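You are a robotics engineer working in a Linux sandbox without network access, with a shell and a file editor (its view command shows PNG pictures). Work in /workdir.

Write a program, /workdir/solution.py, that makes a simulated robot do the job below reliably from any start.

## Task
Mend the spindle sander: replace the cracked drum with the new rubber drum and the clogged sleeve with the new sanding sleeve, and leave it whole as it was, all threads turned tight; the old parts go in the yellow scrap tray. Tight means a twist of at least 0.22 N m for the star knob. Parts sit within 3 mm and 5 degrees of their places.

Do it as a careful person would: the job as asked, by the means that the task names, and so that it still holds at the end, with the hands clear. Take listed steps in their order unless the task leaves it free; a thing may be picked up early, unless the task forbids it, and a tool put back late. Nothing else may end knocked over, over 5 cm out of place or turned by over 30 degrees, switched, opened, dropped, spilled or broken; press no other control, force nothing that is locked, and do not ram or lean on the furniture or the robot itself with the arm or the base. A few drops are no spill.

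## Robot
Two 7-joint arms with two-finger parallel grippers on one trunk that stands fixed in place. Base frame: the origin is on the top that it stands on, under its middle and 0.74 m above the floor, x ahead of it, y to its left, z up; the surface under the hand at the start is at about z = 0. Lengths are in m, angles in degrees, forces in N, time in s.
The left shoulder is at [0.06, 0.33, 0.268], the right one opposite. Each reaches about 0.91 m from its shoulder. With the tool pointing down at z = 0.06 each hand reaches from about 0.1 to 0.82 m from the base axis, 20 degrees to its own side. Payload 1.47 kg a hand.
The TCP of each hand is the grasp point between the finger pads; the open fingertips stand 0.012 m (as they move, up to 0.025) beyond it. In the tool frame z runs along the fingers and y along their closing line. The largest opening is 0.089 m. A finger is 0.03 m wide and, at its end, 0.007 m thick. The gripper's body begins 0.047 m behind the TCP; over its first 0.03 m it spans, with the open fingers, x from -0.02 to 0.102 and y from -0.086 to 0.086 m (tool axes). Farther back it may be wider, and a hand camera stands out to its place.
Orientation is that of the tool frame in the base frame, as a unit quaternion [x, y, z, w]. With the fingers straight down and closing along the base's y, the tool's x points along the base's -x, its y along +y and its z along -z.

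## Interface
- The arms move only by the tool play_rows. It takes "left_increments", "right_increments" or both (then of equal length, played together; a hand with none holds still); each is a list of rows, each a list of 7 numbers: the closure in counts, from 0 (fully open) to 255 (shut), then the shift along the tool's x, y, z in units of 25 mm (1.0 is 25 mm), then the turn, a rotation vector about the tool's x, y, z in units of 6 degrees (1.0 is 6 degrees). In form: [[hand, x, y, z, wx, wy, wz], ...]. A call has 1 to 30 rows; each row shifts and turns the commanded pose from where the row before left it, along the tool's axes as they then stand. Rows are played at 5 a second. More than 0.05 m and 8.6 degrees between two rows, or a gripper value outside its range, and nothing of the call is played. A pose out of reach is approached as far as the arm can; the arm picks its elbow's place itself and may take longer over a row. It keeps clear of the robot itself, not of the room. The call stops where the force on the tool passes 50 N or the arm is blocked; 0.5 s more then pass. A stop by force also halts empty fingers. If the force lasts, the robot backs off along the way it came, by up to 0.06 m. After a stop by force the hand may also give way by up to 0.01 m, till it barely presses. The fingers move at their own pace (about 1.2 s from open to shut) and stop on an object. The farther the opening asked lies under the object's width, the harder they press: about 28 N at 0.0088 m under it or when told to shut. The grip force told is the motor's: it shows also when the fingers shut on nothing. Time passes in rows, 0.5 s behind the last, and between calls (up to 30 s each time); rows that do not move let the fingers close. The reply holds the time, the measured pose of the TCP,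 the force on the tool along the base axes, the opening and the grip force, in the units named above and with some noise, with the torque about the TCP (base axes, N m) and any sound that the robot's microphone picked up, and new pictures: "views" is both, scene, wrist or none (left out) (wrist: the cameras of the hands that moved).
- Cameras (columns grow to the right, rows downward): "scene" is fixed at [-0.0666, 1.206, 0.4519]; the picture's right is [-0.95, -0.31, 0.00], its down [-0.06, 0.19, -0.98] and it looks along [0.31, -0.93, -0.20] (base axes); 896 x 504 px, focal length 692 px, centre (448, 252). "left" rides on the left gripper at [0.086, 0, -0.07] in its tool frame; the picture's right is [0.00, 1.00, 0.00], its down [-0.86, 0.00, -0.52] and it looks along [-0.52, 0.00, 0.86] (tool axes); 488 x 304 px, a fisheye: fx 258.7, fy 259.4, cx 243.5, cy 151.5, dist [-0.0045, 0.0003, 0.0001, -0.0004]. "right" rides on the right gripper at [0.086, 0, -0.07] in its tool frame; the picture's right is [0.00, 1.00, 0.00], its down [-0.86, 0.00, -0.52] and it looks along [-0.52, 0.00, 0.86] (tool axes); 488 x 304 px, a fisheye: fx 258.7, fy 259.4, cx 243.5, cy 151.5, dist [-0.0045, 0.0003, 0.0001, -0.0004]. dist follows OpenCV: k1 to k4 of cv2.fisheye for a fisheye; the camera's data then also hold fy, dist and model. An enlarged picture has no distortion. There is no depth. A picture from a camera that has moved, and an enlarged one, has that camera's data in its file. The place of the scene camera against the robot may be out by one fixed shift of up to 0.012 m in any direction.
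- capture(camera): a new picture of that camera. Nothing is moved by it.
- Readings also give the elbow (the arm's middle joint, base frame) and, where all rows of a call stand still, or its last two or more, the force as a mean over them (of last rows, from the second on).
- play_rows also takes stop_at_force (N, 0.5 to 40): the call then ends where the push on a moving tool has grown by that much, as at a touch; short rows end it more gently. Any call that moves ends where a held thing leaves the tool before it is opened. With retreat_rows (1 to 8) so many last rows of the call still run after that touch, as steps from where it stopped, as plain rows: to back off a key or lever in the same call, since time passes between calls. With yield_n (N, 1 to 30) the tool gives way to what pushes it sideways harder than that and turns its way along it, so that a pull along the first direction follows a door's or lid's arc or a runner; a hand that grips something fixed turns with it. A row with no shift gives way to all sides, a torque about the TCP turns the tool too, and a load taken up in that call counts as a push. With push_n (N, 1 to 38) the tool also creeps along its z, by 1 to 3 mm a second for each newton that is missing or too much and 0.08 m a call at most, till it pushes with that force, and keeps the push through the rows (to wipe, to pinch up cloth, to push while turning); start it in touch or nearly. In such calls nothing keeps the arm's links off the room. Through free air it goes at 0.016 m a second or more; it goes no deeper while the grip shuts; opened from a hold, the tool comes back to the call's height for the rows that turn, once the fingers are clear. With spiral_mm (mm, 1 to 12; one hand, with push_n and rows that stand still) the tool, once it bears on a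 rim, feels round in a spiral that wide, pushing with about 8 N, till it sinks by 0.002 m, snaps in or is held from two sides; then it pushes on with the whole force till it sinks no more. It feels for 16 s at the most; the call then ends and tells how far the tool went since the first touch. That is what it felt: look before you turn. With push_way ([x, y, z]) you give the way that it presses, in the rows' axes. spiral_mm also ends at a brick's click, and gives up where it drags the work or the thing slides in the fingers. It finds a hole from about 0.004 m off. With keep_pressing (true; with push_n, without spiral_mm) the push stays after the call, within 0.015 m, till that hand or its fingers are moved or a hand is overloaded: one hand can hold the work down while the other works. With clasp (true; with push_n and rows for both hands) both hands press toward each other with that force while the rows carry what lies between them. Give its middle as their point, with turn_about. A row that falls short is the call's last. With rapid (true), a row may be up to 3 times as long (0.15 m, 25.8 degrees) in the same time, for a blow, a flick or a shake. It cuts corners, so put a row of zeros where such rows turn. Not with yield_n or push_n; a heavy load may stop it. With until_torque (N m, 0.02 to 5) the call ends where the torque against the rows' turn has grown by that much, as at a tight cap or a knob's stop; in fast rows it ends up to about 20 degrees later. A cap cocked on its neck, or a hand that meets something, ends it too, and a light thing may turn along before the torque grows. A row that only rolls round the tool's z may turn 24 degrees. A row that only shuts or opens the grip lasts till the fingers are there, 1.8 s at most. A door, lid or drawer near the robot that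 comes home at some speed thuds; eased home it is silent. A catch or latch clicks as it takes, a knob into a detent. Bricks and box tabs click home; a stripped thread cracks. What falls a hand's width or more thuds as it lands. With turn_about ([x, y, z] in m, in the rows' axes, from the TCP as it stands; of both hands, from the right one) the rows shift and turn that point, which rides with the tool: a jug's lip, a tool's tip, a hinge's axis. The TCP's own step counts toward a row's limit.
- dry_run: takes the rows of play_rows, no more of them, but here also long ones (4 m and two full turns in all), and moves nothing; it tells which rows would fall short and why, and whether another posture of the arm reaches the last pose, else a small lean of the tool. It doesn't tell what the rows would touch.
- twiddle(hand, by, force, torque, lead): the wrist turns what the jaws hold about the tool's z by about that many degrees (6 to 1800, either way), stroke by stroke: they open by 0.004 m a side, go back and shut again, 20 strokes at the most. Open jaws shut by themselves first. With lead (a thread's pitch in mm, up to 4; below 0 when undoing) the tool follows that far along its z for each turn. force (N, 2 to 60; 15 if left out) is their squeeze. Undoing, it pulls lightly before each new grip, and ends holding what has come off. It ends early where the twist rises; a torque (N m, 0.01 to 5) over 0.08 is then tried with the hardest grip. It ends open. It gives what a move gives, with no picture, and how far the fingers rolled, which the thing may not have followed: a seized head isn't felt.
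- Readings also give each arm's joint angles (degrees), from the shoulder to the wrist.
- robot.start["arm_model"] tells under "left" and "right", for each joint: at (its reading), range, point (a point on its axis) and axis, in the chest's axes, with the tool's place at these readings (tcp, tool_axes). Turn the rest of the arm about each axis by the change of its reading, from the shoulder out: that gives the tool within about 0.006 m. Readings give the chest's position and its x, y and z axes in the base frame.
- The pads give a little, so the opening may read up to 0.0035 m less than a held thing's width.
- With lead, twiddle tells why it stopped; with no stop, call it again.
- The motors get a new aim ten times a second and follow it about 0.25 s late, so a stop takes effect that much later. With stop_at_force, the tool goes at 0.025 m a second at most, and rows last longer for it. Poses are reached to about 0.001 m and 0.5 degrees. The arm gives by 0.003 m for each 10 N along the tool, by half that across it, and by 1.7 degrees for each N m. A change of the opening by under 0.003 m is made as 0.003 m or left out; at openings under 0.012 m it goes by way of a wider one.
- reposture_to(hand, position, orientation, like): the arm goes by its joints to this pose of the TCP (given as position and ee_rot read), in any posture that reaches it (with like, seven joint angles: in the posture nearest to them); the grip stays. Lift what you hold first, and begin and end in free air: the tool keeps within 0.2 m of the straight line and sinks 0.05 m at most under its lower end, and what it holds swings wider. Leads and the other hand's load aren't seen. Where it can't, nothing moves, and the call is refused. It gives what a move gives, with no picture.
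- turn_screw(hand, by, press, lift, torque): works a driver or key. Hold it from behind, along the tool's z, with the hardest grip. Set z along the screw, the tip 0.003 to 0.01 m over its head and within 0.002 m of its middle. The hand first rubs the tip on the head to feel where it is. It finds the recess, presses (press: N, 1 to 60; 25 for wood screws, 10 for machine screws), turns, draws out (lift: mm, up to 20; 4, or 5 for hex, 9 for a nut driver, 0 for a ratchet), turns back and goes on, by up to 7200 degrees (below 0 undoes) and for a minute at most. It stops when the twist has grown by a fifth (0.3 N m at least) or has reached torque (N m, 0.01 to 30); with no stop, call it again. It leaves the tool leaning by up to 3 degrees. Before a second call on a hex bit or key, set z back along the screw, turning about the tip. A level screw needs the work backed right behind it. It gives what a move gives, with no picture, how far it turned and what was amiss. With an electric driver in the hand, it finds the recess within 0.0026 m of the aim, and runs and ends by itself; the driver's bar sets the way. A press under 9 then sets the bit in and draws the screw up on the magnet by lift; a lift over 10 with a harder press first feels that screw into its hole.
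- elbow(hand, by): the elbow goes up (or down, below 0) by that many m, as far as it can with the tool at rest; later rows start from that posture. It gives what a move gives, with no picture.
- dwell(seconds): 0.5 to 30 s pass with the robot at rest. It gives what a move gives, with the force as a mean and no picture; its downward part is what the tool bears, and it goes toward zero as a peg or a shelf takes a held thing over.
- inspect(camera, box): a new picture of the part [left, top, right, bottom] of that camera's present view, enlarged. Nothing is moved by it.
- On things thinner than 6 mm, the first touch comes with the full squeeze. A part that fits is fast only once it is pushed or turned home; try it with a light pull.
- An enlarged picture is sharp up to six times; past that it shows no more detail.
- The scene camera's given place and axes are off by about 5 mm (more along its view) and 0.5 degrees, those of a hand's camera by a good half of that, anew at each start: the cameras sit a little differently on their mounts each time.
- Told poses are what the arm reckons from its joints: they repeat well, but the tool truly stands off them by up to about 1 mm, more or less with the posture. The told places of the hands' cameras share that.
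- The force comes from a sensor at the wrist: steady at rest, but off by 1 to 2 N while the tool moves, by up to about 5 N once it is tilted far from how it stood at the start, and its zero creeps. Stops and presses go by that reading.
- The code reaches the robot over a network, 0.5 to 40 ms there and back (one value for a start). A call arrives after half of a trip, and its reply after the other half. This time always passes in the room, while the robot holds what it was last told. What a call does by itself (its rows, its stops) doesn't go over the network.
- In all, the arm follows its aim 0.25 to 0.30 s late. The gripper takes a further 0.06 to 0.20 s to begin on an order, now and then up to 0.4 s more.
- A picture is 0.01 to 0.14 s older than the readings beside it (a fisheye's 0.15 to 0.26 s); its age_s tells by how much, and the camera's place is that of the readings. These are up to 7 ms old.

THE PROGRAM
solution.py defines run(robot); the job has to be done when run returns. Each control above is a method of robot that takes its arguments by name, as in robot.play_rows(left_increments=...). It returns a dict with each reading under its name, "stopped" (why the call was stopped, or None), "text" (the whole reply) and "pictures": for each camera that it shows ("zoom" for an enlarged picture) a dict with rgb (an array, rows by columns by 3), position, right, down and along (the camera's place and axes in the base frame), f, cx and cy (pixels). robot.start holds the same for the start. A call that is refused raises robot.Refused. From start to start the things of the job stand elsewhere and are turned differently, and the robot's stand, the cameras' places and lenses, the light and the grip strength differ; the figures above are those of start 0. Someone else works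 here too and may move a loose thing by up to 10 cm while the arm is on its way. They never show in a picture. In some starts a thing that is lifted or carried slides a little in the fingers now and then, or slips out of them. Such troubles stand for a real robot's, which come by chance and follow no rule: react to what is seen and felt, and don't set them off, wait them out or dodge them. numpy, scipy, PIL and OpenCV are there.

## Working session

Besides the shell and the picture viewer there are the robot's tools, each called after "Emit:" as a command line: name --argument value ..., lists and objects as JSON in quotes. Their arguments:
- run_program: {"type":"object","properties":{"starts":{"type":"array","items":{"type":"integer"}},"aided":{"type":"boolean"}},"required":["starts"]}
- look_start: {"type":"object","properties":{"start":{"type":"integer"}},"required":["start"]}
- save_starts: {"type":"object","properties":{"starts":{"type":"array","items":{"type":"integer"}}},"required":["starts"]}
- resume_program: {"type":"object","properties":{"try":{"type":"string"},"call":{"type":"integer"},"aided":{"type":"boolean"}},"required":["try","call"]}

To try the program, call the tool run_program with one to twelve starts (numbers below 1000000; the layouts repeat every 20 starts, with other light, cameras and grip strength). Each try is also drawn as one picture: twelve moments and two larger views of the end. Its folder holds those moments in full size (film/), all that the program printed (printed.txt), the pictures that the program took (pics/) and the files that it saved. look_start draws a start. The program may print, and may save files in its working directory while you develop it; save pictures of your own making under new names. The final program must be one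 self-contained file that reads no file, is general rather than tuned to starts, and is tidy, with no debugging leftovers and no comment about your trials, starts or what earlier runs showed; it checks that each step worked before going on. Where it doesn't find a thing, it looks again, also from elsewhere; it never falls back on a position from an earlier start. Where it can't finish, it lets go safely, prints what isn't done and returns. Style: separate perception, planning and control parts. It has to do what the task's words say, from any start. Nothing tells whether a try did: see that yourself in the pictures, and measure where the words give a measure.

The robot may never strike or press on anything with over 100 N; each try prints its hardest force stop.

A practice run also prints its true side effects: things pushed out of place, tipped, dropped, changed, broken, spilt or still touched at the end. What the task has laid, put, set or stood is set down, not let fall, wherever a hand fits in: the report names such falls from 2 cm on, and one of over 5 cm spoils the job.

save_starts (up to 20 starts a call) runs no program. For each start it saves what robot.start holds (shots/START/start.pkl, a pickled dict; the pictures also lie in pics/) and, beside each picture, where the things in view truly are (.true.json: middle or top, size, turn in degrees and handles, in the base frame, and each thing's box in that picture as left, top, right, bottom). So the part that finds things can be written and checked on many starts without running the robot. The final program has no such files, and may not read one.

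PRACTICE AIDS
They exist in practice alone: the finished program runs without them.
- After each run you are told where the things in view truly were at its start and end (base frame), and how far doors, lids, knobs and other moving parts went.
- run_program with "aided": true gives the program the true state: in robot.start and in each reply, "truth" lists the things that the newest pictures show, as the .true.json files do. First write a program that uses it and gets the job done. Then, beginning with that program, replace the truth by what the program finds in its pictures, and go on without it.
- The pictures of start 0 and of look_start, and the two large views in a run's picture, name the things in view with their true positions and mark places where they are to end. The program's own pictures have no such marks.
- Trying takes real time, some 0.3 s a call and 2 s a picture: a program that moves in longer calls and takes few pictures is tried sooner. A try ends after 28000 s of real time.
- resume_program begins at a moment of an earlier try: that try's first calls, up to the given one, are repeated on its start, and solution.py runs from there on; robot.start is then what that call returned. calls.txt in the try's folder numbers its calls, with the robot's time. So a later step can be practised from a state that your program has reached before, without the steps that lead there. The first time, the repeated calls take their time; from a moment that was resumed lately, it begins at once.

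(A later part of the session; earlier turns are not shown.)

```bash
cd /workdir; cat prog/b_see.py
```

```text
# ======================================================================================
# Perception
# ======================================================================================

LIKELY = 0.45  # the match from which a place is worth an enlarged picture
SURE, CLEAR = 0.55, 0.75  # from which a part counts as seen: where it was expected, and anywhere else
FAINT, BOLD = 0.5, 6.0  # strengths of an edge, in units of the picture's grain

Sighting = namedtuple("Sighting", "quality pose")


class View:
    """A picture of a hand camera, placed by the hand's pose and the camera's mount error."""

    def __init__(self, picture, tcp, rot, opening, mount):
        self.picture, self.tcp, self.rot, self.opening = picture, tcp, rot, opening
        self.rgb = np.asarray(picture["rgb"], np.float32)
        self.focal = np.array([picture["f"], picture.get("fy", picture["f"])])
        self.middle = np.array([picture["cx"], picture["cy"]])
        self.blur = 0.8 if "dist" in picture else 1.5  # of its sharpest edges, in pixels
        self.free = np.ones(self.rgb.shape[:2], np.float32)
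        self.remount(mount)
        self.cover(self._fingers())

    def remount(self, mount):
        """Apply a mount error: a shift and a small turn, both in the camera's own axes."""
        u, _, v = np.linalg.svd(np.array([self.picture[key] for key in ("right", "down", "along")]))
        self.eye = self.tcp + (CAMERA_AXES @ CAMERA_PLACE + mount[:3]) @ (u @ v)
        self.axes = Rotation.from_rotvec(mount[3:]).as_matrix() @ u @ v

    def project(self, points):
        local = (points - self.eye) @ self.axes.T
        if "dist" in self.picture:
            off = np.hypot(local[..., 0], local[..., 1]) + 1e-9
            angle = np.arctan2(off, local[..., 2])
            scale = angle * np.polyval([*self.picture["dist"][::-1], 1.0], angle ** 2) / off
        else:
            scale = 1 / np.maximum(local[..., 2], 1e-4)
        return self.middle + self.focal * local[..., :2] * scale[..., None]

    def onto_level(self, pixels, z):
        """Where pixels of an enlarged picture meet a level plane."""
        rays = np.column_stack([(pixels - self.middle) / self.focal, np.ones(len(pixels))]) @ self.axes
        return self.eye + rays * ((z - self.eye[2]) / rays[:, 2])[:, None]

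    def sample(self, image, points):
        """The image's values at the points; zero where they are out of the picture or behind a finger."""
        image = np.asarray(image, np.float32)
        return read_pixels(image * (self.free if image.ndim == 2 else self.free[..., None]), self.project(points))

    def shows(self, points):
        return read_pixels(self.free, self.project(points)) > 0.99

    def cover(self, bodies, nearer_than=np.inf):
        """Disregard the pixels that show the given convex bodies, each a set of points."""
        self._edges = {}
        for body in bodies:
            ahead = body[(body - self.eye) @ self.axes[2] > 0.005]
            if len(ahead) and np.linalg.norm(body.mean(0) - self.eye) < nearer_than:
                corners = np.clip(self.project(ahead), -9000, 9000).astype(np.int32)
                cv2.fillConvexPoly(self.free, cv2.convexHull(corners), 0.0)

    def _fingers(self):
        gap, tip = self.opening / 2, fingertip(self.opening)
        for side in (1, -1):
            pad = grid_of([-0.016, 0.016], [side * (gap - 0.0012), side * (gap + 0.013)], [tip, -0.03])
            knuckle = grid_of([-0.02, 0.02], [side * (gap + 0.006), side * (gap + 0.04)], [tip - 0.04, -0.06])
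            yield from (self.tcp + self.rot.apply(block) for block in (pad, knuckle))

    def edges(self, blur):
        """Per pixel: the tensor of the colour steps there, in units of the grain, and whether the pixel counts."""
        if blur not in self._edges:
            soft = cv2.GaussianBlur(np.sqrt(self.rgb + 4), (0, 0), blur)
            across, down = (cv2.Sobel(soft, -1, *order) * blur * 0.31 for order in ((1, 0), (0, 1)))
            tensor = np.dstack([(a * b).sum(-1) for a, b in ((across, across), (across, down), (down, down))])
            grain = np.sqrt(np.percentile(tensor[..., 0] + tensor[..., 2], 25)) + 0.03
            self._edges[blur] = np.dstack([tensor / np.float32(grain) ** 2, self.free])
        return self._edges[blur]

    def tones(self):
        """Per pixel: the log ratios red to green and green to blue, and the brightness."""
        soft = cv2.GaussianBlur(self.rgb, (0, 0), 0.8) + 4
        return np.log(soft[..., 0] / soft[..., 1]), np.log(soft[..., 1] / soft[..., 2]), soft[..., 1]

    def coloured(self, colour):
        """The mask of the pixels that have the named colour."""
        redness, warmth, light = self.tones()
        neutral = redness + warmth < 0.3
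        return {
            "red": redness > 0.5,
            "yellow": (warmth > 0.52) & (redness < 0.42) & (light > 35),
            "black": (redness < 0.4) & ((light < 42) | (neutral & (light < 95))),
            "grey": ((redness < 0.2) & (warmth < 0.5) & (light < 150)) | (light < 40),
            "steel": (redness + warmth < 0.4) & (light > 50),
            "tan": (warmth > 0.13) & (warmth < 0.52) & (redness < 0.3) & (light > 45),
            "table": neutral & (light > 60),
        }[colour]


def read_pixels(image, pixels):
    """Interpolated values of an image at any array of pixels; zero outside the image."""
    flat = np.clip(pixels.reshape(-1, 2), -9, 9000).astype(np.float32)
    padded = np.concatenate([flat, np.zeros((1024 - len(flat) % 1024, 2), np.float32)]).reshape(-1, 1024, 2)
    values = cv2.remap(image, padded, None, cv2.INTER_LINEAR)
    return values.reshape(-1, *image.shape[2:])[:len(flat)].reshape(*pixels.shape[:-1], *image.shape[2:])


def circle(radius, height, count):
    angle = (np.arange(count) + 0.5) * 2 * np.pi / count
    radius = radius(angle) if callable(radius) else radius
    return np.column_stack([radius * np.cos(angle), radius * np.sin(angle), np.full(count, height)])


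def hull(part, pose, spare=0.0):
    """Points that span a part."""
    rims = [circle(radius + spare, height, 16)
            for radius, low, high in part.barrels for height in (low - spare, high + spare)]
    return pose.centre + np.vstack(rims) @ pose.frame.T


def lobe_radius(angle):
    """The star knob's head seen from above, with a lobe's tip at angle zero."""
    return 0.01915 + 0.0024 * np.cos(6 * angle)


def outline(part, eyes, density):
    """Edge points of a part, their directions and their weights, for eyes in the part's frame.

    Hidden points have no weight, and rims that are seen edge-on share theirs, as they fall on one line.
    """
    loops = [circle(radius, height, int(density * (0.4 + 27 * radius))) for radius, height in part.rims]
    if part.lobed:
        loops += [circle(lobe_radius, height, 2 * density) for height in (0.0123, -0.0001)]
    points = [np.broadcast_to(loop, (len(eyes), *loop.shape)) for loop in loops]
    ways = [np.roll(loop, -1, 1) - np.roll(loop, 1, 1) for loop in points]
    for radius, low, high in part.barrels:
        girth = circle(lobe_radius if part.lobed and radius == part.radius else radius, 0.0, 60)
        sideways = (eyes[:, :1] * girth[:, 1] - eyes[:, 1:2] * girth[:, 0]) / (apart(eyes[:, None], girth) + 1e-9)
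        heights, step = np.linspace(low, high, int(density * (high - low) / 0.18) + 3, retstep=True)
        for flank in (sideways.argmin(1), sideways.argmax(1)):
            points.append(girth[flank, None] + heights[1:-1, None] * UP)
            ways.append(np.broadcast_to(UP * 2 * step, points[-1].shape))
    points, ways = np.concatenate(points, 1), np.concatenate(ways, 1)
    sights = eyes[:, None] - points
    openness = np.maximum(4 * np.abs(sights[..., 2]) / np.linalg.norm(sights, axis=-1), ways[..., 2] > 0)
    return points, ways, np.clip(openness, 0.35, 1) * ~hidden(part, points, sights)


def hidden(part, points, sights):
    """Whether the sight lines from the points pass through the part itself."""
    nearest = -(points[..., :2] * sights[..., :2]).sum(-1) / ((sights[..., :2] ** 2).sum(-1) + 1e-12)
    climb = np.where(np.abs(sights[..., 2]) < 1e-9, 1e-9, sights[..., 2])
    result = np.zeros(points.shape[:-1], bool)
    for radius, low, high in part.barrels:
        radius = radius - (0.0025 if part.lobed else 0.0008)
        a, b = (low + 0.0008 - points[..., 2]) / climb, (high - 0.0008 - points[..., 2]) / climb
        first, last = np.maximum(np.minimum(a, b), 0), np.maximum(a, b)
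        inmost = points[..., :2] + sights[..., :2] * np.clip(nearest, first, np.maximum(first, last))[..., None]
        result |= (last > first) & ((inmost ** 2).sum(-1) < radius ** 2)
    return result


def match(view, part, centres, frames, blur, strength, density=36):
    """For each pose, the share of the part's outline that lies on edges; one of the given strength counts half."""
    points, ways, showing = outline(part, np.linalg.solve(frames, (view.eye - centres)[..., None])[..., 0], density)
    turned = frames.transpose(0, 2, 1)
    points = points @ turned + centres[:, None]
    pixels = view.project(points)
    along = view.project(points + 0.1 * ways @ turned) - pixels
    length = np.linalg.norm(along, axis=-1) + 1e-9
    x, y = along[..., 0] / length, along[..., 1] / length
    xx, xy, yy, free = np.moveaxis(read_pixels(view.edges(blur), pixels), -1, 0)
    lengthwise = np.maximum(xx * x ** 2 + 2 * xy * x * y + yy * y ** 2, 0)
    step = np.maximum(np.sqrt(np.maximum(xx + yy - lengthwise, 0)) - 2 * np.sqrt(lengthwise), 0)
    weight = length * showing * free
    return (weight * step / (step + strength)).sum(1) / np.maximum(weight.sum(1), 0.7 * (length * showing).sum(1))


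def match_of(view, part, pose, strength=FAINT):
    return match(view, part, pose.centre[None], pose.frame[None], view.blur, strength)[0]


def climb_to_best(score, size, rounds=12):
    """The best trial of an evolving population that starts as standard normal numbers.

    score(trials, spread) rates the trials; spread tells how far the good ones still lie apart.
    """
    random = np.random.default_rng(0)
    trials, spread = random.standard_normal((300 * size, size)), 1.0
    for _ in range(rounds):
        scores = np.where(np.abs(trials).max(1) < 3.5, score(trials, spread), -1.0)
        order = np.argsort(-scores)[:24]
        elite = trials[order]
        scatter = elite - elite.mean(0)
        spread = np.sqrt((scatter ** 2).mean())
        parents = elite[(random.random(176) ** 2 * len(elite)).astype(int)]
        steps = random.standard_normal((176, len(elite))) @ scatter * 0.8 / np.sqrt(len(elite))
        trials = np.vstack([elite, parents + steps])
    return elite[0], scores[order[0]]


def refine(view, part, pose, shifts, turns=(), strength=BOLD):
    """Fit a part's pose to a picture, free along the shifts and about the turns (rotation vectors).

    Their lengths tell how far off the given pose may be.
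    """
    shifts, turns = np.reshape(shifts, (-1, 3)), np.radians(np.reshape(turns, (-1, 3)))
    pixels_off = view.focal[0] * np.linalg.norm(shifts, axis=1).max() / np.linalg.norm(pose.centre - view.eye)

    def poses(trials):
        frames = Rotation.from_rotvec(trials[:, len(shifts):] @ turns).as_matrix() @ pose.frame
        return pose.centre + trials[:, :len(shifts)] @ shifts, frames

    def score(trials, spread):
        blur = view.blur * 2 ** int(np.clip(np.log2(spread * pixels_off / view.blur / 2 + 1e-9), 0, 2))
        return match(view, part, *poses(trials), blur, strength)

    centres, frames = poses(climb_to_best(score, len(shifts) + len(turns))[0][None])
    return Pose(centres[0], frames[0])


def colour_share(view, part, pose):
    """The share of the part's surface, as the camera sees it, that has the part's colour."""
    radius, low, high = part.barrels[-1]
    skin = np.vstack([circle(radius - 0.002 * part.lobed, z, 36) for z in np.linspace(low, high, 8)[1:-1]])
    outward, areas = skin * [1, 1, 0] / radius, np.full(len(skin), 2 * (high - low) / len(skin))
    if not part.hollow:
        faces = np.vstack([circle(k * radius, z, 18) for z in (low, high) for k in (0.55, 0.77)])
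        skin, outward = np.vstack([skin, faces]), np.vstack([outward, np.repeat([-UP, UP], 36, axis=0)])
        areas = np.r_[areas, np.full(len(faces), radius / 36)]
    points = pose.centre + skin @ pose.frame.T
    sights = view.eye - points
    facing = ((outward @ pose.frame.T) * sights).sum(1) / np.linalg.norm(sights, axis=1)
    weights = areas * facing * (facing > 0.25) * view.shows(points)
    return np.average(view.sample(view.coloured(part.colour), points), weights=weights) if weights.any() else 1.0


def likeness(view, part, pose):
    """The part's match in a pose, or zero if the colour there is not its own."""
    return match_of(view, part, pose) * (colour_share(view, part, pose) > 0.4)


def refine_resting(view, part, pose, off):
    """Fit a part that rests on a level surface and may be about `off` from the given place."""
    rise = abs(pose.frame[2, 2])
    if 0.05 < rise < 0.98 and not part.lobed:
        return refine_leaning(view, part, pose)
    turns = [] if rise >= 0.98 and not part.lobed else [8 * UP]
    return refine(view, part, pose, off * np.eye(3)[:2], turns, FAINT)


def refine_leaning(view, part, pose):
    """Fit a part that leans on something, free in every way."""
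    return refine(view, part, pose, 0.003 * np.eye(3), 8 * pose.frame.T[:3 if part.lobed else 2], 2 * FAINT)


def refine_on_spindle(view, part, pose, calibrated):
    """Fit a part that is on the spindle, at about the given height."""
    play = 0.0004 if calibrated else 0.003
    return refine(view, part, pose, np.diag([play, play, 0.002]), [20 * UP] if part.lobed else [])


def refine_held(view, part, pose):
    """Fit a part between the pads: it can slide along them and swivel, but not leave their middle.

    Returns its pose and match.
    """
    x, y, z = view.rot.as_matrix().T
    loss = max(0.0, 1 - view.opening / part.width) if part.soft else 0.0
    squash = np.eye(3) - loss * np.outer(y, y) + 0.2 * loss * np.outer(x, x)
    start = Pose(pose.centre, squash @ pose.frame)
    roll = [2 * pose.frame[:, 2]] if part.lobed else []
    fitted = refine(view, part, start, [0.0015 * x, 0.0004 * y], roll)
    slid = refine(view, part, start, [0.005 * x, 0.005 * z, 0.0004 * y], [6 * y] + roll)
    gain = match_of(view, part, slid, BOLD) - match_of(view, part, fitted, BOLD)
    if gain > 0.06 or np.linalg.norm(fitted.centre - pose.centre) > 0.002:
        fitted = slid
    u, _, v = np.linalg.svd(fitted.frame)
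    return Pose(fitted.centre, u @ v), match_of(view, part, fitted)


def tilted_frames(part, tilts):
    """The different ways in which a part can be turned about the vertical, at each of the tilts."""
    angles = []
    for tilt in tilts:
        period = 360 if tilt % 180 else 60 if part.lobed else 15
        angles += [(yaw, tilt, 30) for yaw in range(0, period, 15)]
    return Rotation.from_euler("ZYZ", angles, degrees=True).as_matrix()


def on_bare_surface(view, part, pose):
    """Whether the surface that the part would rest on shows round it. A printed picture fails this."""
    floor = pose.centre[2] - depth_below_centre(part, pose.frame)
    if floor < TRAY_FLOOR_Z / 2:
        surface = bench_mask(view)
    else:
        surface = view.coloured("yellow" if floor < TRAY_RIM_Z else "table")
    ring = at(pose.centre, floor) + circle(np.hypot(part.radius, part.half) + 0.006, 0.0, 12)
    return view.sample(surface, ring).sum() >= 2.5


def rough_poses(view, part, supports, tilts):
    """Distinct poses that suit a wide picture, best first, with the part's lowest point level with a support."""
    window = int(view.focal[0] * 2 * part.radius / np.linalg.norm(supports - view.eye, axis=1).min(initial=1.0)) + 1
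    share = cv2.blur(view.coloured(part.colour).astype(np.float32), (window, window))
    supports = supports[view.sample(share, supports + part.half * UP) > 0.05]
    found, blur = [], 1.6 if window > 40 else 0.8
    for frame in tilted_frames(part, tilts):
        for first in range(0, len(supports), 4000):
            centres = supports[first:first + 4000] + depth_below_centre(part, frame) * UP
            scores = match(view, part, centres, np.broadcast_to(frame, (len(centres), 3, 3)), blur, FAINT, 18)
            found += [(scores[i], Pose(centres[i], frame)) for i in np.argsort(-scores)[:25]]
    distinct = []
    for _, pose in sorted(found, key=lambda item: -item[0]):
        if len(distinct) < 10 and not any(np.linalg.norm(pose.centre - other.centre) < 0.012 and
                                          abs(pose.frame[:, 2] @ other.frame[:, 2]) > 0.8 for other in distinct):
            distinct.append(pose)
    return distinct


def best_of(sightings):
    return max(sightings, key=lambda sighting: sighting.quality, default=Sighting(0.0, None))


def best_few(view, part, poses):
    """Those of the poses that are worth a closer look."""
    rated = sorted(((likeness(view, part, pose), pose) for pose in poses), key=lambda item: -item[0])
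    return [pose for quality, pose in rated[:3] if quality > LIKELY]


def suggest_resting(view, part, supports, tilt):
    """The likeliest poses of a part that rests on one of the supports at a tilt."""
    fits = [refine_resting(view, part, pose, 0.002) for pose in rough_poses(view, part, supports, [tilt])]
    return best_few(view, part, [pose for pose in fits if on_bare_surface(view, part, pose)])


def suggest_on_spindle(view, part, spindle):
    """The likeliest pose of a part that is on the spindle, at its seat or above."""
    supports = grid_of(spindle[:1], spindle[1:], np.arange(part.seat - part.half, STUD_TOP_Z + 0.002, 0.002))
    return rough_poses(view, part, supports, [0])[:1]


def suggest_perched(view, part, spindle):
    """The likeliest poses of a part that has been caught askew by the spindle or by what is on it."""
    offsets = np.arange(-0.024, 0.025, 0.004)
    supports = at(spindle, 0.0) + grid_of(offsets, offsets, [TABLE_Z + 0.004, 0.152, 0.164, 0.176])
    poses = rough_poses(view, part, supports, range(0, 91, 15))
    return best_few(view, part, [refine_leaning(view, part, pose) for pose in poses[:4]])


def level_grid(step, z):
    """Points of a level plane over the work area, as an array of x by y by 3."""
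    xs, ys = (np.arange(low, high, step) for low, high in WORK_AREA)
    return grid_of(xs, ys, [z]).reshape(len(xs), len(ys), 3)


def find_ring(views):
    """The middle of the red ring on the sander's grey table, or None."""
    step = 0.003
    points = level_grid(step, TABLE_Z)
    radius = np.hypot(*np.mgrid[-24:25, -24:25]) * step

    def share(layer, inner, outer):
        band = ((radius >= inner) & (radius < outer)).astype(np.float32)
        return cv2.filter2D(layer, -1, band / band.sum(), borderType=cv2.BORDER_CONSTANT)

    votes = np.zeros(points.shape[:2])
    for view in views:
        red, grey = (view.sample(view.coloured(colour), points) for colour in ("red", "table"))
        vote = (share(red, 0.027, 0.04) - share(red, 0, 0.016)) * share(grey, 0.047, 0.07)
        votes += np.where(vote > 0.2, vote, 0)
    best = np.unravel_index(votes.argmax(), votes.shape)
    return points[best][:2] if votes[best] > 0.4 else None


def ring_edge(view, middle):
    """Pixels on the outer edge of the red ring, in an enlarged picture."""
    radii = RING_RADIUS + np.arange(-0.012, 0.012, 0.0001)
    spokes = at(middle, TABLE_Z) + circle(1.0, 0.0, 120)[:, None] * radii[:, None]
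    soft = cv2.GaussianBlur(view.rgb, (0, 0), 1.0)
    tint, red = view.sample(soft[..., 0] - soft[..., 1], spokes), view.sample(view.coloured("red"), spokes)
    grey = view.sample(view.coloured("table"), spokes)
    fall = np.maximum(-np.gradient(tint, axis=1), 0) ** 2
    pixels = []
    for k, j in enumerate((tint[:, :-8] - tint[:, 8:]).argmax(1) + 4):
        if 15 <= j < len(radii) - 15 and red[k, j - 15] > 0.9 and grey[k, j + 15] > 0.9:
            near = slice(j - 10, j + 11)
            pixels.append(np.average(view.project(spokes[k, near]), 0, fall[k, near] + 1e-9))
    return np.reshape(pixels, (-1, 2))


def ring_middle(view, guess):
    """The ring's middle from one enlarged picture, or None if too little of it shows."""
    edge = ring_edge(view, guess)
    if len(edge) < 45:
        return None
    points = view.onto_level(edge, TABLE_Z)
    return least_squares(lambda middle: (apart(points, middle) - RING_RADIUS) / 0.0003, guess, x_scale=1e-3,
                         loss="soft_l1").x


def calibrate_on_ring(views, middle):
    """From pictures of the ring with the hand turned, find the camera's mount error and the ring's middle.

    Returns None if the ring hardly shows, or if its edge does not come out round.
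    """
    edges = [ring_edge(view, middle) for view in views]
    if min(len(edge) for edge in edges) < 35:
        return None
    usual = np.array([0.0025, 0.0025, 0.005] + [np.radians(0.3)] * 3)

    def misses(guess):
        for view in views:
            view.remount(guess[:6])
        return np.concatenate([apart(view.onto_level(edge, TABLE_Z), guess[6:]) - RING_RADIUS
                               for view, edge in zip(views, edges)])

    fit = least_squares(lambda guess: np.r_[misses(guess) / 0.001, guess[:6] / usual], np.r_[np.zeros(6), middle],
                        x_scale=1e-3, loss="soft_l1")
    return (fit.x[:6], fit.x[6:]) if np.median(np.abs(misses(fit.x))) < 0.0005 else None


def fit_box(views, colour, z, guess, off, turn):
    """Fit a level rectangle of one colour at height z. Returns it and its match."""
    along = np.linspace(-0.85, 0.85, 12)
    sides = [(np.array(normal), np.abs(normal[::-1])) for normal in ((1, 0), (-1, 0), (0, 1), (0, -1))]
    inside, outside = (np.array([(normal + k * way) * guess.half + normal * sign * gap for normal, way in sides
                                 for k in along for gap in (0.002, 0.006, 0.014)]) for sign in (-1, 1))
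    masks = [view.coloured(colour).astype(np.float32) for view in views]

    def score(trials, _):
        angle = np.radians(guess.yaw + turn * trials[:, 2:])
        centres, total = guess.centre + off * trials[:, :2], 0.0
        for band, sign in ((inside, 1), (outside, -1)):
            x = centres[:, :1] + np.cos(angle) * band[:, 0] - np.sin(angle) * band[:, 1]
            y = centres[:, 1:] + np.sin(angle) * band[:, 0] + np.cos(angle) * band[:, 1]
            points = np.stack([x, y, np.full_like(x, z)], -1)
            for view, mask in zip(views, masks):
                total = total + sign * view.sample(mask, points).mean(1)
        return total

    best, quality = climb_to_best(score, 3)
    return Box(guess.centre + off * best[:2], guess.yaw + turn * best[2], guess.half), quality


def find_table(views, spindle):
    return fit_box(views, "table", TABLE_Z, Box(spindle, 0.0, TABLE_HALF), 0.008, 50.0)[0]


def find_tray(views):
    """The rim of the yellow tray, or None."""
    step = 0.004
    points = level_grid(step, TRAY_RIM_Z)
    yellow = sum(view.sample(view.coloured("yellow"), points) for view in views)
    share = cv2.blur(yellow, (int(0.13 / step),) * 2)
    best = np.unravel_index(share.argmax(), share.shape)
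    if share[best] < 0.4:
        return None
    tray, quality = fit_box(views, "yellow", TRAY_RIM_Z, Box(points[best][:2], 0.0, TRAY_HALF), 0.015, 50.0)
    return tray if quality > 0.4 else None


def bench_mask(view):
    """The pixels that show the bare brown bench."""
    redness, warmth, light = view.tones()
    brown = (redness > 0.1) & (redness < 0.4) & (warmth > 0.12) & (warmth < 0.48) & (light > 25)
    if brown.mean() < 0.03:
        return np.zeros(brown.shape, np.float32)
    usual = [np.median(layer[brown]) for layer in (redness, warmth, light)]
    bench = (np.abs(redness - usual[0]) < 0.1) & (np.abs(warmth - usual[1]) < 0.13) & (light > 0.3 * usual[2])
    return cv2.erode(cv2.medianBlur(bench.astype(np.uint8), 3), np.ones((3, 3), np.uint8)).astype(np.float32)


class Relief:
    """How high things may stand over each place: whatever is seen in front of bare bench is free."""

    STEP, LEVELS = 0.01, np.arange(0.0, 0.31, 0.02)

    def __init__(self):
        self.points = level_grid(self.STEP, 0.0)
        self.heights = np.full(self.points.shape[:2], self.LEVELS[-1], np.float32)

    def carve(self, view):
        mask = bench_mask(view)
        for z in self.LEVELS[self.LEVELS < view.eye[2] - 0.03]:
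            free = view.sample(mask, self.points + z * UP) > 0.9
            self.heights[free] = np.minimum(self.heights[free], z)

    def height(self, points):
        cells = np.rint((points[..., :2] - self.points[0, 0, :2]) / self.STEP).astype(int)
        cells = np.clip(cells, 0, np.array(self.heights.shape) - 1)
        return self.heights[cells[..., 0], cells[..., 1]]
```

```bash
cd /workdir; cat prog/c_plan.py
```

```text
# ======================================================================================
# Planning
# ======================================================================================

Held = namedtuple("Held", "part pose")  # the pose is in the tool frame
Stance = namedtuple("Stance", "tcp rot")

SPARE = 0.02  # kept under the hand and its load on the way
SWING_Z, SWING_RADIUS = 0.38, 0.55  # an arm changes its posture at least so high, and at most so far out
FOLDED_GAP = 0.205  # the least distance from shoulder to wrist, unless the wrist is flipped
ELBOW_ROOM = 0.245  # kept between the tool and the other arm's base
BENCH_AHEAD = 0.32  # the hands keep to the bench within this much beyond the spindle
MAX_TWIST = 135.0  # of the wrist, either way from its middle
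MAX_LEAN = 25.0  # of the tool, for work on the spindle
RIGHTING_LEANS = (-55.0, 78.0)  # the tool's least and most lean when it stands a fallen part up

RIGID_POINTS = np.vstack([  # of the camera, the palm and the wrist, in the tool frame
    grid_of(np.linspace(0.04, 0.11, 6), [-0.034, -0.012, 0.012, 0.034], [-0.047, -0.1]),
    grid_of([-0.04, 0.04], np.linspace(-0.06, 0.06, 7), [-0.077]),
    *(circle(0.06, -back, 12) for back in (0.12, 0.18, 0.24, 0.31))])


def body_points(opening):
    knuckles = grid_of([-0.022, 0.0, 0.022], np.linspace(-1, 1, 13) * (opening / 2 + 0.046), [-0.047])
    return np.vstack([knuckles, RIGID_POINTS])


def finger_points(opening):
    gap, tip = opening / 2, fingertip(opening)
    rows = [(gap, tip), (gap + 0.009, tip), (gap + 0.018, tip - 0.025), (gap + 0.035, tip - 0.05)]
    return np.array([(x, side * y, z) for x in (-0.016, 0, 0.016) for side in (1, -1) for y, z in rows])


def hand_points(opening, held=None):
    """Points that span a hand and its load, in the tool frame."""
    points = [body_points(opening), finger_points(opening)]
    if held:
        points += [hull(held.part, held.pose), ends_of(held.part, held.pose)]
    return np.vstack(points)


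def downward(yaw, lean=0.0):
    """The tool pointing down with its fingers level; a positive lean raises the camera's side."""
    return spin(yaw) * Rotation.from_euler("y", 180.0 + lean, degrees=True)


def yaw_of(rot):
    return bearing_of(rot.apply([0, 1, 0])) - 90.0


def lean_of(rot):
    x, _, z = rot.as_matrix()[2]
    return np.degrees(np.arctan2(x, -z))


def easy_yaw(side, place):
    """The tool's yaw at which the wrist is in the middle of its range."""
    return bearing_of(np.asarray(place)[:2] - ARM_BASES[side]) + 180.0


def twist_of(side, stance):
    return wrap(yaw_of(stance.rot) - easy_yaw(side, stance.tcp))


def twisted(side, tcp, twist, lean=0.0):
    """The stance at a place with the wrist at a twist."""
    return Stance(np.asarray(tcp, float), downward(easy_yaw(side, tcp) + twist, lean))


def twist_range(side, place, span=2 * MAX_TWIST):
    """The least and most twist at a place, no more than a span apart, with the camera clear of both arms."""
    twists = np.arange(-MAX_TWIST, MAX_TWIST + 1, 5.0)
    angles = np.radians(easy_yaw(side, place) + twists)
    cameras = np.asarray(place)[:2] - 0.11 * np.column_stack([np.cos(angles), np.sin(angles)])
    clear = np.min([apart(cameras, base) for base in ARM_BASES.values()], axis=0) > 0.155
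    runs = np.split(twists[clear], np.flatnonzero(np.diff(twists[clear]) > 5) + 1)
    low, high = max(runs, key=len)[[0, -1]] if clear.any() else (0.0, 0.0)
    half = min(span, high - low) / 2
    middle = np.clip(0.0, low + half, high - half)
    return middle - half, middle + half


def eye_of(stance):
    return stance.tcp + stance.rot.apply(CAMERA_PLACE)


def other_side(side):
    return "left" if side == "right" else "right"


def wrist_gap(side, stance):
    """How far the wrist is from the shoulder. Under FOLDED_GAP the elbow cannot fold far enough."""
    return np.linalg.norm(stance.tcp - stance.rot.apply([0, 0, 0.247]) - at(ARM_BASES[side], SHOULDER_Z))


def strokes(side, spindle, knob, way):
    """The twists at which the wrist begins and ends each stroke on the knob, ten turns in all.

    way is 1 to undo and -1 to tighten. Each stroke begins with the pads on two pairs of lobes.
    """
    first, last = twist_range(side, spindle)[::way]
    lobe, turned = bearing_of(knob.frame[:, 0]) - easy_yaw(side, spindle), 0.0
    while turned < 3600:
        start = first + way * (way * (lobe - first) % 60)
        yield start, last
        lobe, turned = last, turned + max(abs(last - start), 30)


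def encloses(part, pose, points):
    """Whether any of the points lies in the solid of a part."""
    local = (points - pose.centre) @ pose.frame
    off, height = apart(local, [0, 0]), local[:, 2]
    return any(((part.bore < off) & (off < radius) & (low + 0.002 < height) & (height < high - 0.002)).any()
               for radius, low, high in part.barrels)


def into_tool(pose, stance):
    return Pose(stance.rot.inv().apply(pose.centre - stance.tcp), stance.rot.inv().as_matrix() @ pose.frame)


def out_of_tool(pose, stance):
    return Pose(stance.tcp + stance.rot.apply(pose.centre), stance.rot.as_matrix() @ pose.frame)


def is_skew(held):
    """Whether the pads are not parallel to the part's axis, so that no lean of the tool stands it up."""
    return abs(held.pose.frame[1, 2]) > 0.2


def righting_lean(held):
    """The tool's lean at which the held part stands as it does in the sander."""
    x, _, z = held.pose.frame[:, 2]
    middle = np.mean(RIGHTING_LEANS)
    lean = wrap(np.degrees(np.arctan2(x, -z)) - middle, 180 if held.part.reversible else 360) + middle
    return 0.0 if is_skew(held) else lean


def set_down_leans(held, lean):
    """The tool's leans at which to put its load down, best first; one is the lean at which it was taken."""
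    wanted = np.clip(righting_lean(held), *RIGHTING_LEANS)
    return (lean, 0.0) if is_skew(held) else (wanted, min(wanted, 60.0), lean)


def is_square(part, pose, stance):
    """Whether a part that is taken in a stance is ready to be fitted."""
    return max(tilt_of(part, pose), abs(lean_of(stance.rot))) < MAX_LEAN and apart(stance.tcp, pose.centre) < 0.004


def pads_meet(part, pose):
    """Whether the pads come near enough to the axis of a part whose pose is given in the tool frame."""
    x, _, z = np.linspace(*ends_of(part, pose), 7).T
    return np.hypot(np.maximum(np.abs(x) - 0.015, 0), np.maximum(z - fingertip(part.width) + 0.002, 0)).min() < 0.006


def stance_over(held, rot, place, foot_z):
    """The stance that has the held part over a place, with its lowest point at a height."""
    depth = depth_below_centre(held.part, rot.as_matrix() @ held.pose.frame)
    return Stance(at(place, foot_z + depth) - rot.apply(held.pose.centre), rot)


def raised(stance, by):
    return Stance(stance.tcp + by * UP, stance.rot)


def breadth(part, pose):
    """The width between the pads of a part whose pose is given in the tool frame."""
    return extent(part, pose.frame[1, 2]) + extent(part, -pose.frame[1, 2])


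def open_width(part, pose):
    return min(breadth(part, pose) + 0.022, FULL_OPENING)


def shifted_with(part, old, new, stance):
    """A stance that was planned for one pose of a part, moved along to another."""
    if is_lying(part, new):
        turn = spin(wrap(bearing_of(new.frame[:, 2]) - bearing_of(old.frame[:, 2]), 180))
    else:
        turn = spin(wrap(bearing_of(new.frame[:, 0]) - bearing_of(old.frame[:, 0]), 60) * part.lobed)
    return Stance(new.centre + turn.apply(stance.tcp - old.centre), turn * stance.rot)


def relaxed(side, stance):
    """A stance a little nearer to the middle of the arm's reach, with less twist and lean."""
    twist = twist_of(side, stance)
    twist += np.clip(np.mean(twist_range(side, stance.tcp)) - twist, -24, 24)
    outward = apart(stance.tcp, ARM_BASES[side]) - 0.3
    inward = spin(easy_yaw(side, stance.tcp)).apply([np.clip(outward, -0.02, 0.02), 0, 0])
    return twisted(side, stance.tcp + inward, twist, lean_of(stance.rot) / 2)


def parking(side):
    """Where an idle hand waits, out of the other's way."""
    return twisted(side, at(ARM_BASES[side] + [0.205, 0.26 if side == "left" else -0.26], 0.42), 0.0)


def straight_wrist(side, twist):
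    """A stance with the tool nearly in line with the forearm, so that the wrist flips with little swing."""
    outward = spin(easy_yaw(side, lookouts(side)[0].tcp) - 180)
    stance = twisted(side, at(ARM_BASES[side], 0.42) + outward.apply([0.52, 0, 0]), twist)
    return Stance(stance.tcp, Rotation.from_rotvec(outward.apply([0, -52, 0]), degrees=True) * stance.rot)


def lookouts(side):
    """Stances from which a hand's camera sees its half of the bench."""
    sign = 1 if side == "left" else -1
    posts = [((0.37, 0.10), 180), ((0.30, 0.12), 60), ((0.38, 0.36), 180), ((0.28, 0.45), 100), ((0.25, 0.0), 170)]
    return [Stance(np.array([x, sign * y, 0.43]), downward(sign * yaw)) for (x, y), yaw in posts]


class Scene:
    """What is known of the workplace, and the stances and routes that it allows."""

    def __init__(self):
        self.relief = Relief()
        self.spindle = self.table = self.tray = None
        self.poses = {}  # of the parts that are at rest and whose place is known
        self.variety = 0  # how freely stances are picked; it grows so that a failed one isn't just repeated
        self._random = np.random.default_rng(0)

    def on_spindle(self, pose):
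        return apart(pose.centre, self.spindle) < 0.008 and pose.centre[2] > TABLE_Z + 0.025

    def at_spindle(self, pose):
        return apart(pose.centre, self.spindle) < 0.036

    def move_spindle(self, place):
        """Note a better place for the spindle, and so for what is on it."""
        for part, pose in self.poses.items():
            if self.on_spindle(pose):
                self.poses[part] = Pose(at(place, pose.centre[2]), pose.frame)
        self.spindle = place

    def in_tray(self, pose):
        return within(self.tray, pose.centre, -0.015) and pose.centre[2] < TRAY_RIM_Z + 0.005

    def is_seated(self, part, pose):
        return (apart(pose.centre, self.spindle) < 0.0025 and abs(pose.centre[2] - part.seat) < 0.0028
                and tilt_of(part, pose) < 4)

    def floor(self, points):
        """The height of the surface that a part would rest on."""
        return np.where(within(self.table, points), TABLE_Z, np.where(within(self.tray, points), TRAY_FLOOR_Z, 0.0))

    def in_sight(self, eye, points):
        """Whether the points show from the eye, or the sander's table hides them."""
        share = np.clip((TABLE_Z - points[..., 2:]) / (eye[2] - points[..., 2:]), 0, 1)
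        return (points[..., 2] >= TABLE_Z) | ~within(self.table, points + share * (eye - points))

    def supports(self, eye, around, radius):
        """Points of the surfaces that a part may rest on, within a radius and in sight of the eye."""
        points = level_grid(0.004, 0.0).reshape(-1, 3)
        points = points[(apart(points, around) < radius) & (points[:, 0] < self.spindle[0] + BENCH_AHEAD)]
        top = at([0, 0], TABLE_Z) + points[within(self.table, points) & (apart(points, self.spindle) > 0.03)]
        points = points[~within(self.table, points, -0.01)]
        points[:, 2] = TRAY_FLOOR_Z * within(self.tray, points)
        free = self.in_sight(eye, points + 0.025 * UP)
        free &= within(self.tray, points, -0.012) | ~within(self.tray, points, 0.008)
        for foot in (np.zeros(2), *ARM_BASES.values()):
            free &= apart(points, foot) > 0.07
        return np.vstack([top, points[free]])

    def bodies(self, ignoring):
        """The spindle and the known parts but one, each as points that span it."""
        shaft = at(self.spindle, 0.0) + np.vstack([circle(0.008, z, 8) for z in (TABLE_Z, STUD_TOP_Z)])
        return [shaft] + [hull(part, pose, 0.002) for part, pose in self.poses.items() if part is not ignoring]

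    def skyline(self, points, ignoring=None):
        """The height of whatever stands at the points, leaving out one part."""
        height = self.relief.height(points)
        for pose in self.poses.values():
            height = np.where(apart(points, pose.centre) < 0.055, 0.0, height)
        for box, top in ((self.table, TABLE_Z), (self.tray, TRAY_RIM_Z)):
            height = np.where(within(box, points, 0.04), np.minimum(height, top), height)
        height = np.where(within(self.tray, points, 0.005), TRAY_RIM_Z, height)
        height = np.where(within(self.tray, points, -0.012), TRAY_FLOOR_Z, height)
        height = np.where(within(self.table, points, 0.008), TABLE_Z, height)
        height = np.where(apart(points, self.spindle) < 0.016, STUD_TOP_Z, height)
        for part, pose in self.poses.items():
            if part is not ignoring:
                spread = np.hypot(part.radius, part.half) if is_lying(part, pose) else part.radius
                near = apart(points, pose.centre) < spread + 0.008
                height = np.where(near, np.maximum(height, top_of(part, pose)), height)
        return height

    def room_under(self, stance, tool_points, ignoring=None):
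        points = stance.tcp + stance.rot.apply(tool_points)
        return (points[:, 2] - self.skyline(points, ignoring)).min()

    def clearance(self, stance, opening, ignoring=None):
        """The room that a stance leaves; fingertips are allowed right down to the surface."""
        if self.room_under(stance, finger_points(opening), ignoring) < -0.003:
            return 0.0
        return min(self.room_under(stance, body_points(opening), ignoring), SPARE)

    def is_plausible(self, part, pose):
        """Whether a part could be there: not afloat, nor run through by the spindle, nor a print on a tall thing."""
        if pose.centre[2] < TABLE_Z:
            return (self.skyline(pose.centre + circle(0.03, 0.0, 12), part) > TABLE_Z + 0.01).sum() < 3
        shaft = grid_of(*self.spindle[:, None], np.arange(TABLE_Z, STUD_TOP_Z, 0.002))
        foot = pose.centre[2] - depth_below_centre(part, pose.frame)
        support = STUD_TOP_Z if apart(pose.centre, self.spindle) < part.radius else TABLE_Z + 0.006
        return TABLE_Z - 0.004 < foot < support + 0.004 and not encloses(part, pose, shaft)

    def way_out(self, part, pose):
        """The level shift that takes a part on the bench out from under the table's edge."""
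        axes = spin(self.table.yaw).as_matrix()[:, :2]
        local = (hull(part, pose) - at(self.table.centre, 0.0)) @ axes
        shifts = np.maximum(self.table.half + 0.006 - np.abs(local).min(0), 0) * np.sign(local.mean(0))
        least = np.abs(shifts).argmin()
        return axes[:, least] * shifts[least] * (pose.centre[2] < TABLE_Z)

    def route(self, side, start, goal, points):
        """Stances that lead up, round the arm's base, as low as is safe for the points, and down to the goal.

        A tool that leans far is brought more upright for the way.
        """
        base = ARM_BASES[side]
        ends = np.array([[apart(end.tcp, base), bearing_of(end.tcp[:2] - base), twist_of(side, end),
                          np.clip(lean_of(end.rot), -MAX_LEAN, MAX_LEAN)] for end in (start, goal)])
        way = [twisted(side, at(base, 0.0) + spin(bearing).apply([radius, 0, 0]), twist, lean)
               for radius, bearing, twist, lean in np.linspace(*ends, 61)]
        safe = SPARE - min(self.room_under(stance, points)
                           for stance in way + [raised(end, -end.tcp[2]) for end in (start, goal)])
        legs = int(np.clip(np.ceil(abs(ends[1, 1] - ends[0, 1]) / 25), 1, 6))
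        heights = np.linspace(max(safe, start.tcp[2]), max(safe, goal.tcp[2]), legs + 1)
        way = [raised(stance, z) for stance, z in zip(way[::60 // legs], heights)]
        return [Stance(way[0].tcp, start.rot), *way, Stance(way[-1].tcp, goal.rot), goal]

    def sides_for(self, place, preferred):
        """The hands that have room to work at a place: the nearer first, but on the table the preferred one."""
        sides = sorted(ARM_BASES, key=lambda side: apart(place, ARM_BASES[side]))
        if within(self.table, place):
            sides = [preferred, other_side(preferred)]
        return [side for side in sides if apart(place, ARM_BASES[other_side(side)]) > ELBOW_ROOM]

    def ranked(self, side, options, ignoring=None):
        """The stances that leave room, best first. options: (stance, opening, extra cost)."""
        rated = []
        for stance, opening, cost in options:
            twist, (low, high) = twist_of(side, stance), twist_range(side, stance.tcp)
            elbow_room = apart(stance.tcp, ARM_BASES[other_side(side)]) - ELBOW_ROOM
            room = self.clearance(stance, opening, ignoring) if low <= twist <= high and elbow_room > 0 else -1.0
            if room > 0:
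                cost += (abs(twist) / 40 + abs(lean_of(stance.rot)) / 4 + 500 * (SPARE - room)
                         + 100 * max(0.24 - wrist_gap(side, stance), 0) + 30 * max(0.07 - elbow_room, 0))
                rated.append((cost + self.variety * self._random.random(), stance))
        return [stance for _, stance in sorted(rated, key=lambda item: item[0])]

    def overlooks(self, side, place, height, points):
        """Stances that look down on a place from up to three sides, from a height or from as low as there is room."""
        low, high = twist_range(side, place, 200)
        over = at(place, self.floor(place) + height)
        stances = [twisted(side, over, twist) for twist in ((low + high) / 2, low, high)]
        stances = [raised(stance, max(SPARE - self.room_under(stance, points), 0.0)) for stance in stances]
        return sorted(stances, key=lambda stance: not self.in_sight(eye_of(stance), at(place, self.floor(place))))

    def grasp(self, part, pose, rot):
        """The stance in which a tool so turned takes the part."""
        lean = lean_of(rot)
        if tilt_of(part, pose) < 25 and abs(lean) < MAX_LEAN:
            return Stance(pose.centre + part.reach * UP, rot)
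        _, low, high = max(part.barrels)
        middle = pose.centre + pose.frame[:, 2] * (low + high) / 2
        tip = fingertip(2 * part.radius)
        lowest = rot.apply([[-0.015, 0, tip], [0.015, 0, tip]])[:, 2].min()
        sunk = max(self.floor(pose.centre) + 0.0045 - middle[2] - lowest, 0.0)
        way = rot.apply([-0.012 * np.clip(lean / 30, -1, 1), 0, tip])
        return Stance(middle + way * sunk / way[2], rot)

    def grasps(self, side, part):
        """Stances to take a part in. One that has fallen is taken so that the wrist can right it."""
        pose, options = self.poses[part], []
        if is_lying(part, pose):
            yaws = bearing_of(pose.frame[:, 2]) + np.array([0, 180])
        elif part.lobed:
            yaws = bearing_of(pose.frame[:, 0]) + np.arange(0, 360, 60)
        else:
            yaws = easy_yaw(side, pose.centre) + np.arange(0, 360, 15)
        if tilt_of(part, pose) > 25:
            leans, rises = range(-30, 61, 10), [0.0, 0.012]
        elif part.reversible:
            leans, rises = (10, 0, -5, -10, -15, -20), [0.0, 0.012]
        else:
            leans, rises = (0, -8), [0.0]
        for yaw, lean, rise in grid_of(yaws, leans, rises):
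            stance = raised(self.grasp(part, pose, downward(yaw, lean)), rise)
            in_tool = into_tool(pose, stance)
            later = abs(righting_lean(Held(part, in_tool)))
            options.append((stance, open_width(part, in_tool), max(later - MAX_LEAN, 0) / 2 + 400 * rise))
        return self.ranked(side, options, part)

    def rough_grasps(self, side, part):
        """Stances that get some hold on a part in a tight place: at any angle, and off its middle."""
        pose, options = self.poses[part], []
        for yaw, lean in grid_of(self.table.yaw + np.arange(0, 360, 15), (-20, -10, 0, 20, 35, 50)):
            centred = self.grasp(part, pose, downward(yaw, lean))
            for shift in grid_of(np.arange(-0.024, 0.025, 0.006), [0.0], [0.0, 0.012] if part.reversible else [0.0]):
                stance = Stance(centred.tcp + spin(yaw).apply(shift), centred.rot)
                in_tool = into_tool(pose, stance)
                if pads_meet(part, in_tool):
                    slant = abs(np.sin(2 * np.arcsin(np.clip(in_tool.frame[1, 2], -1, 1))))
                    options.append((stance, open_width(part, in_tool), 400 * np.linalg.norm(shift) + 8 * slant))
        return self.ranked(side, options, part)

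    def set_downs(self, side, held, box, floor_z, lean):
        """Stances that put the held part on a free spot of a box, off its middle.

        A part that is left lying points at the spindle, which leaves the knuckles room to take it again.
        """
        margin, options = held.part.radius + (0.008 if box is self.table else 0.022), []
        for local in grid_of(*(np.linspace(margin - half, half - margin, 7) for half in box.half), [0.0]):
            spot, to_edge = box.centre + spin(box.yaw).apply(local)[:2], min(box.half - np.abs(local[:2]))
            others = [apart(spot, pose.centre) for pose in self.poses.values()] + [apart(spot, self.spindle)]
            if min(others) < 0.062 or apart(spot, box.centre) < 0.035:
                continue
            to_fetch = [apart(spot, pose.centre) for part, pose in self.poses.items() if part in NEW_PARTS]
            cost = (30 * max(0.085 - min(others), 0) + 50 * max(0.05 - to_edge, 0)
                    + 10 * max(0.25 - min(to_fetch, default=1.0), 0))
            across = spin(bearing_of(spot - self.spindle)).apply([0, 1, 0])
            for yaw in easy_yaw(side, spot) + np.arange(0, 360, 30):
                stance = stance_over(held, downward(yaw, lean), spot, floor_z)
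                astray = abs(stance.rot.apply(held.pose.frame[:, 2]) @ across)
                options.append((stance, open_width(*held), cost + 10 * astray))
        return self.ranked(side, options)

    def fittings(self, side, held, twist):
        """Stances that hold the part upright just over the stud, nearest to a twist of the wrist first."""
        twists = sorted(np.linspace(*twist_range(side, self.spindle), 9),
                        key=lambda other: abs(other - twist) + 10 * self.variety * self._random.random())
        rots = [twisted(side, at(self.spindle, 0.0), other, righting_lean(held)).rot for other in twists]
        return [stance_over(held, rot, self.spindle, STUD_TOP_Z + 0.008) for rot in rots]
```

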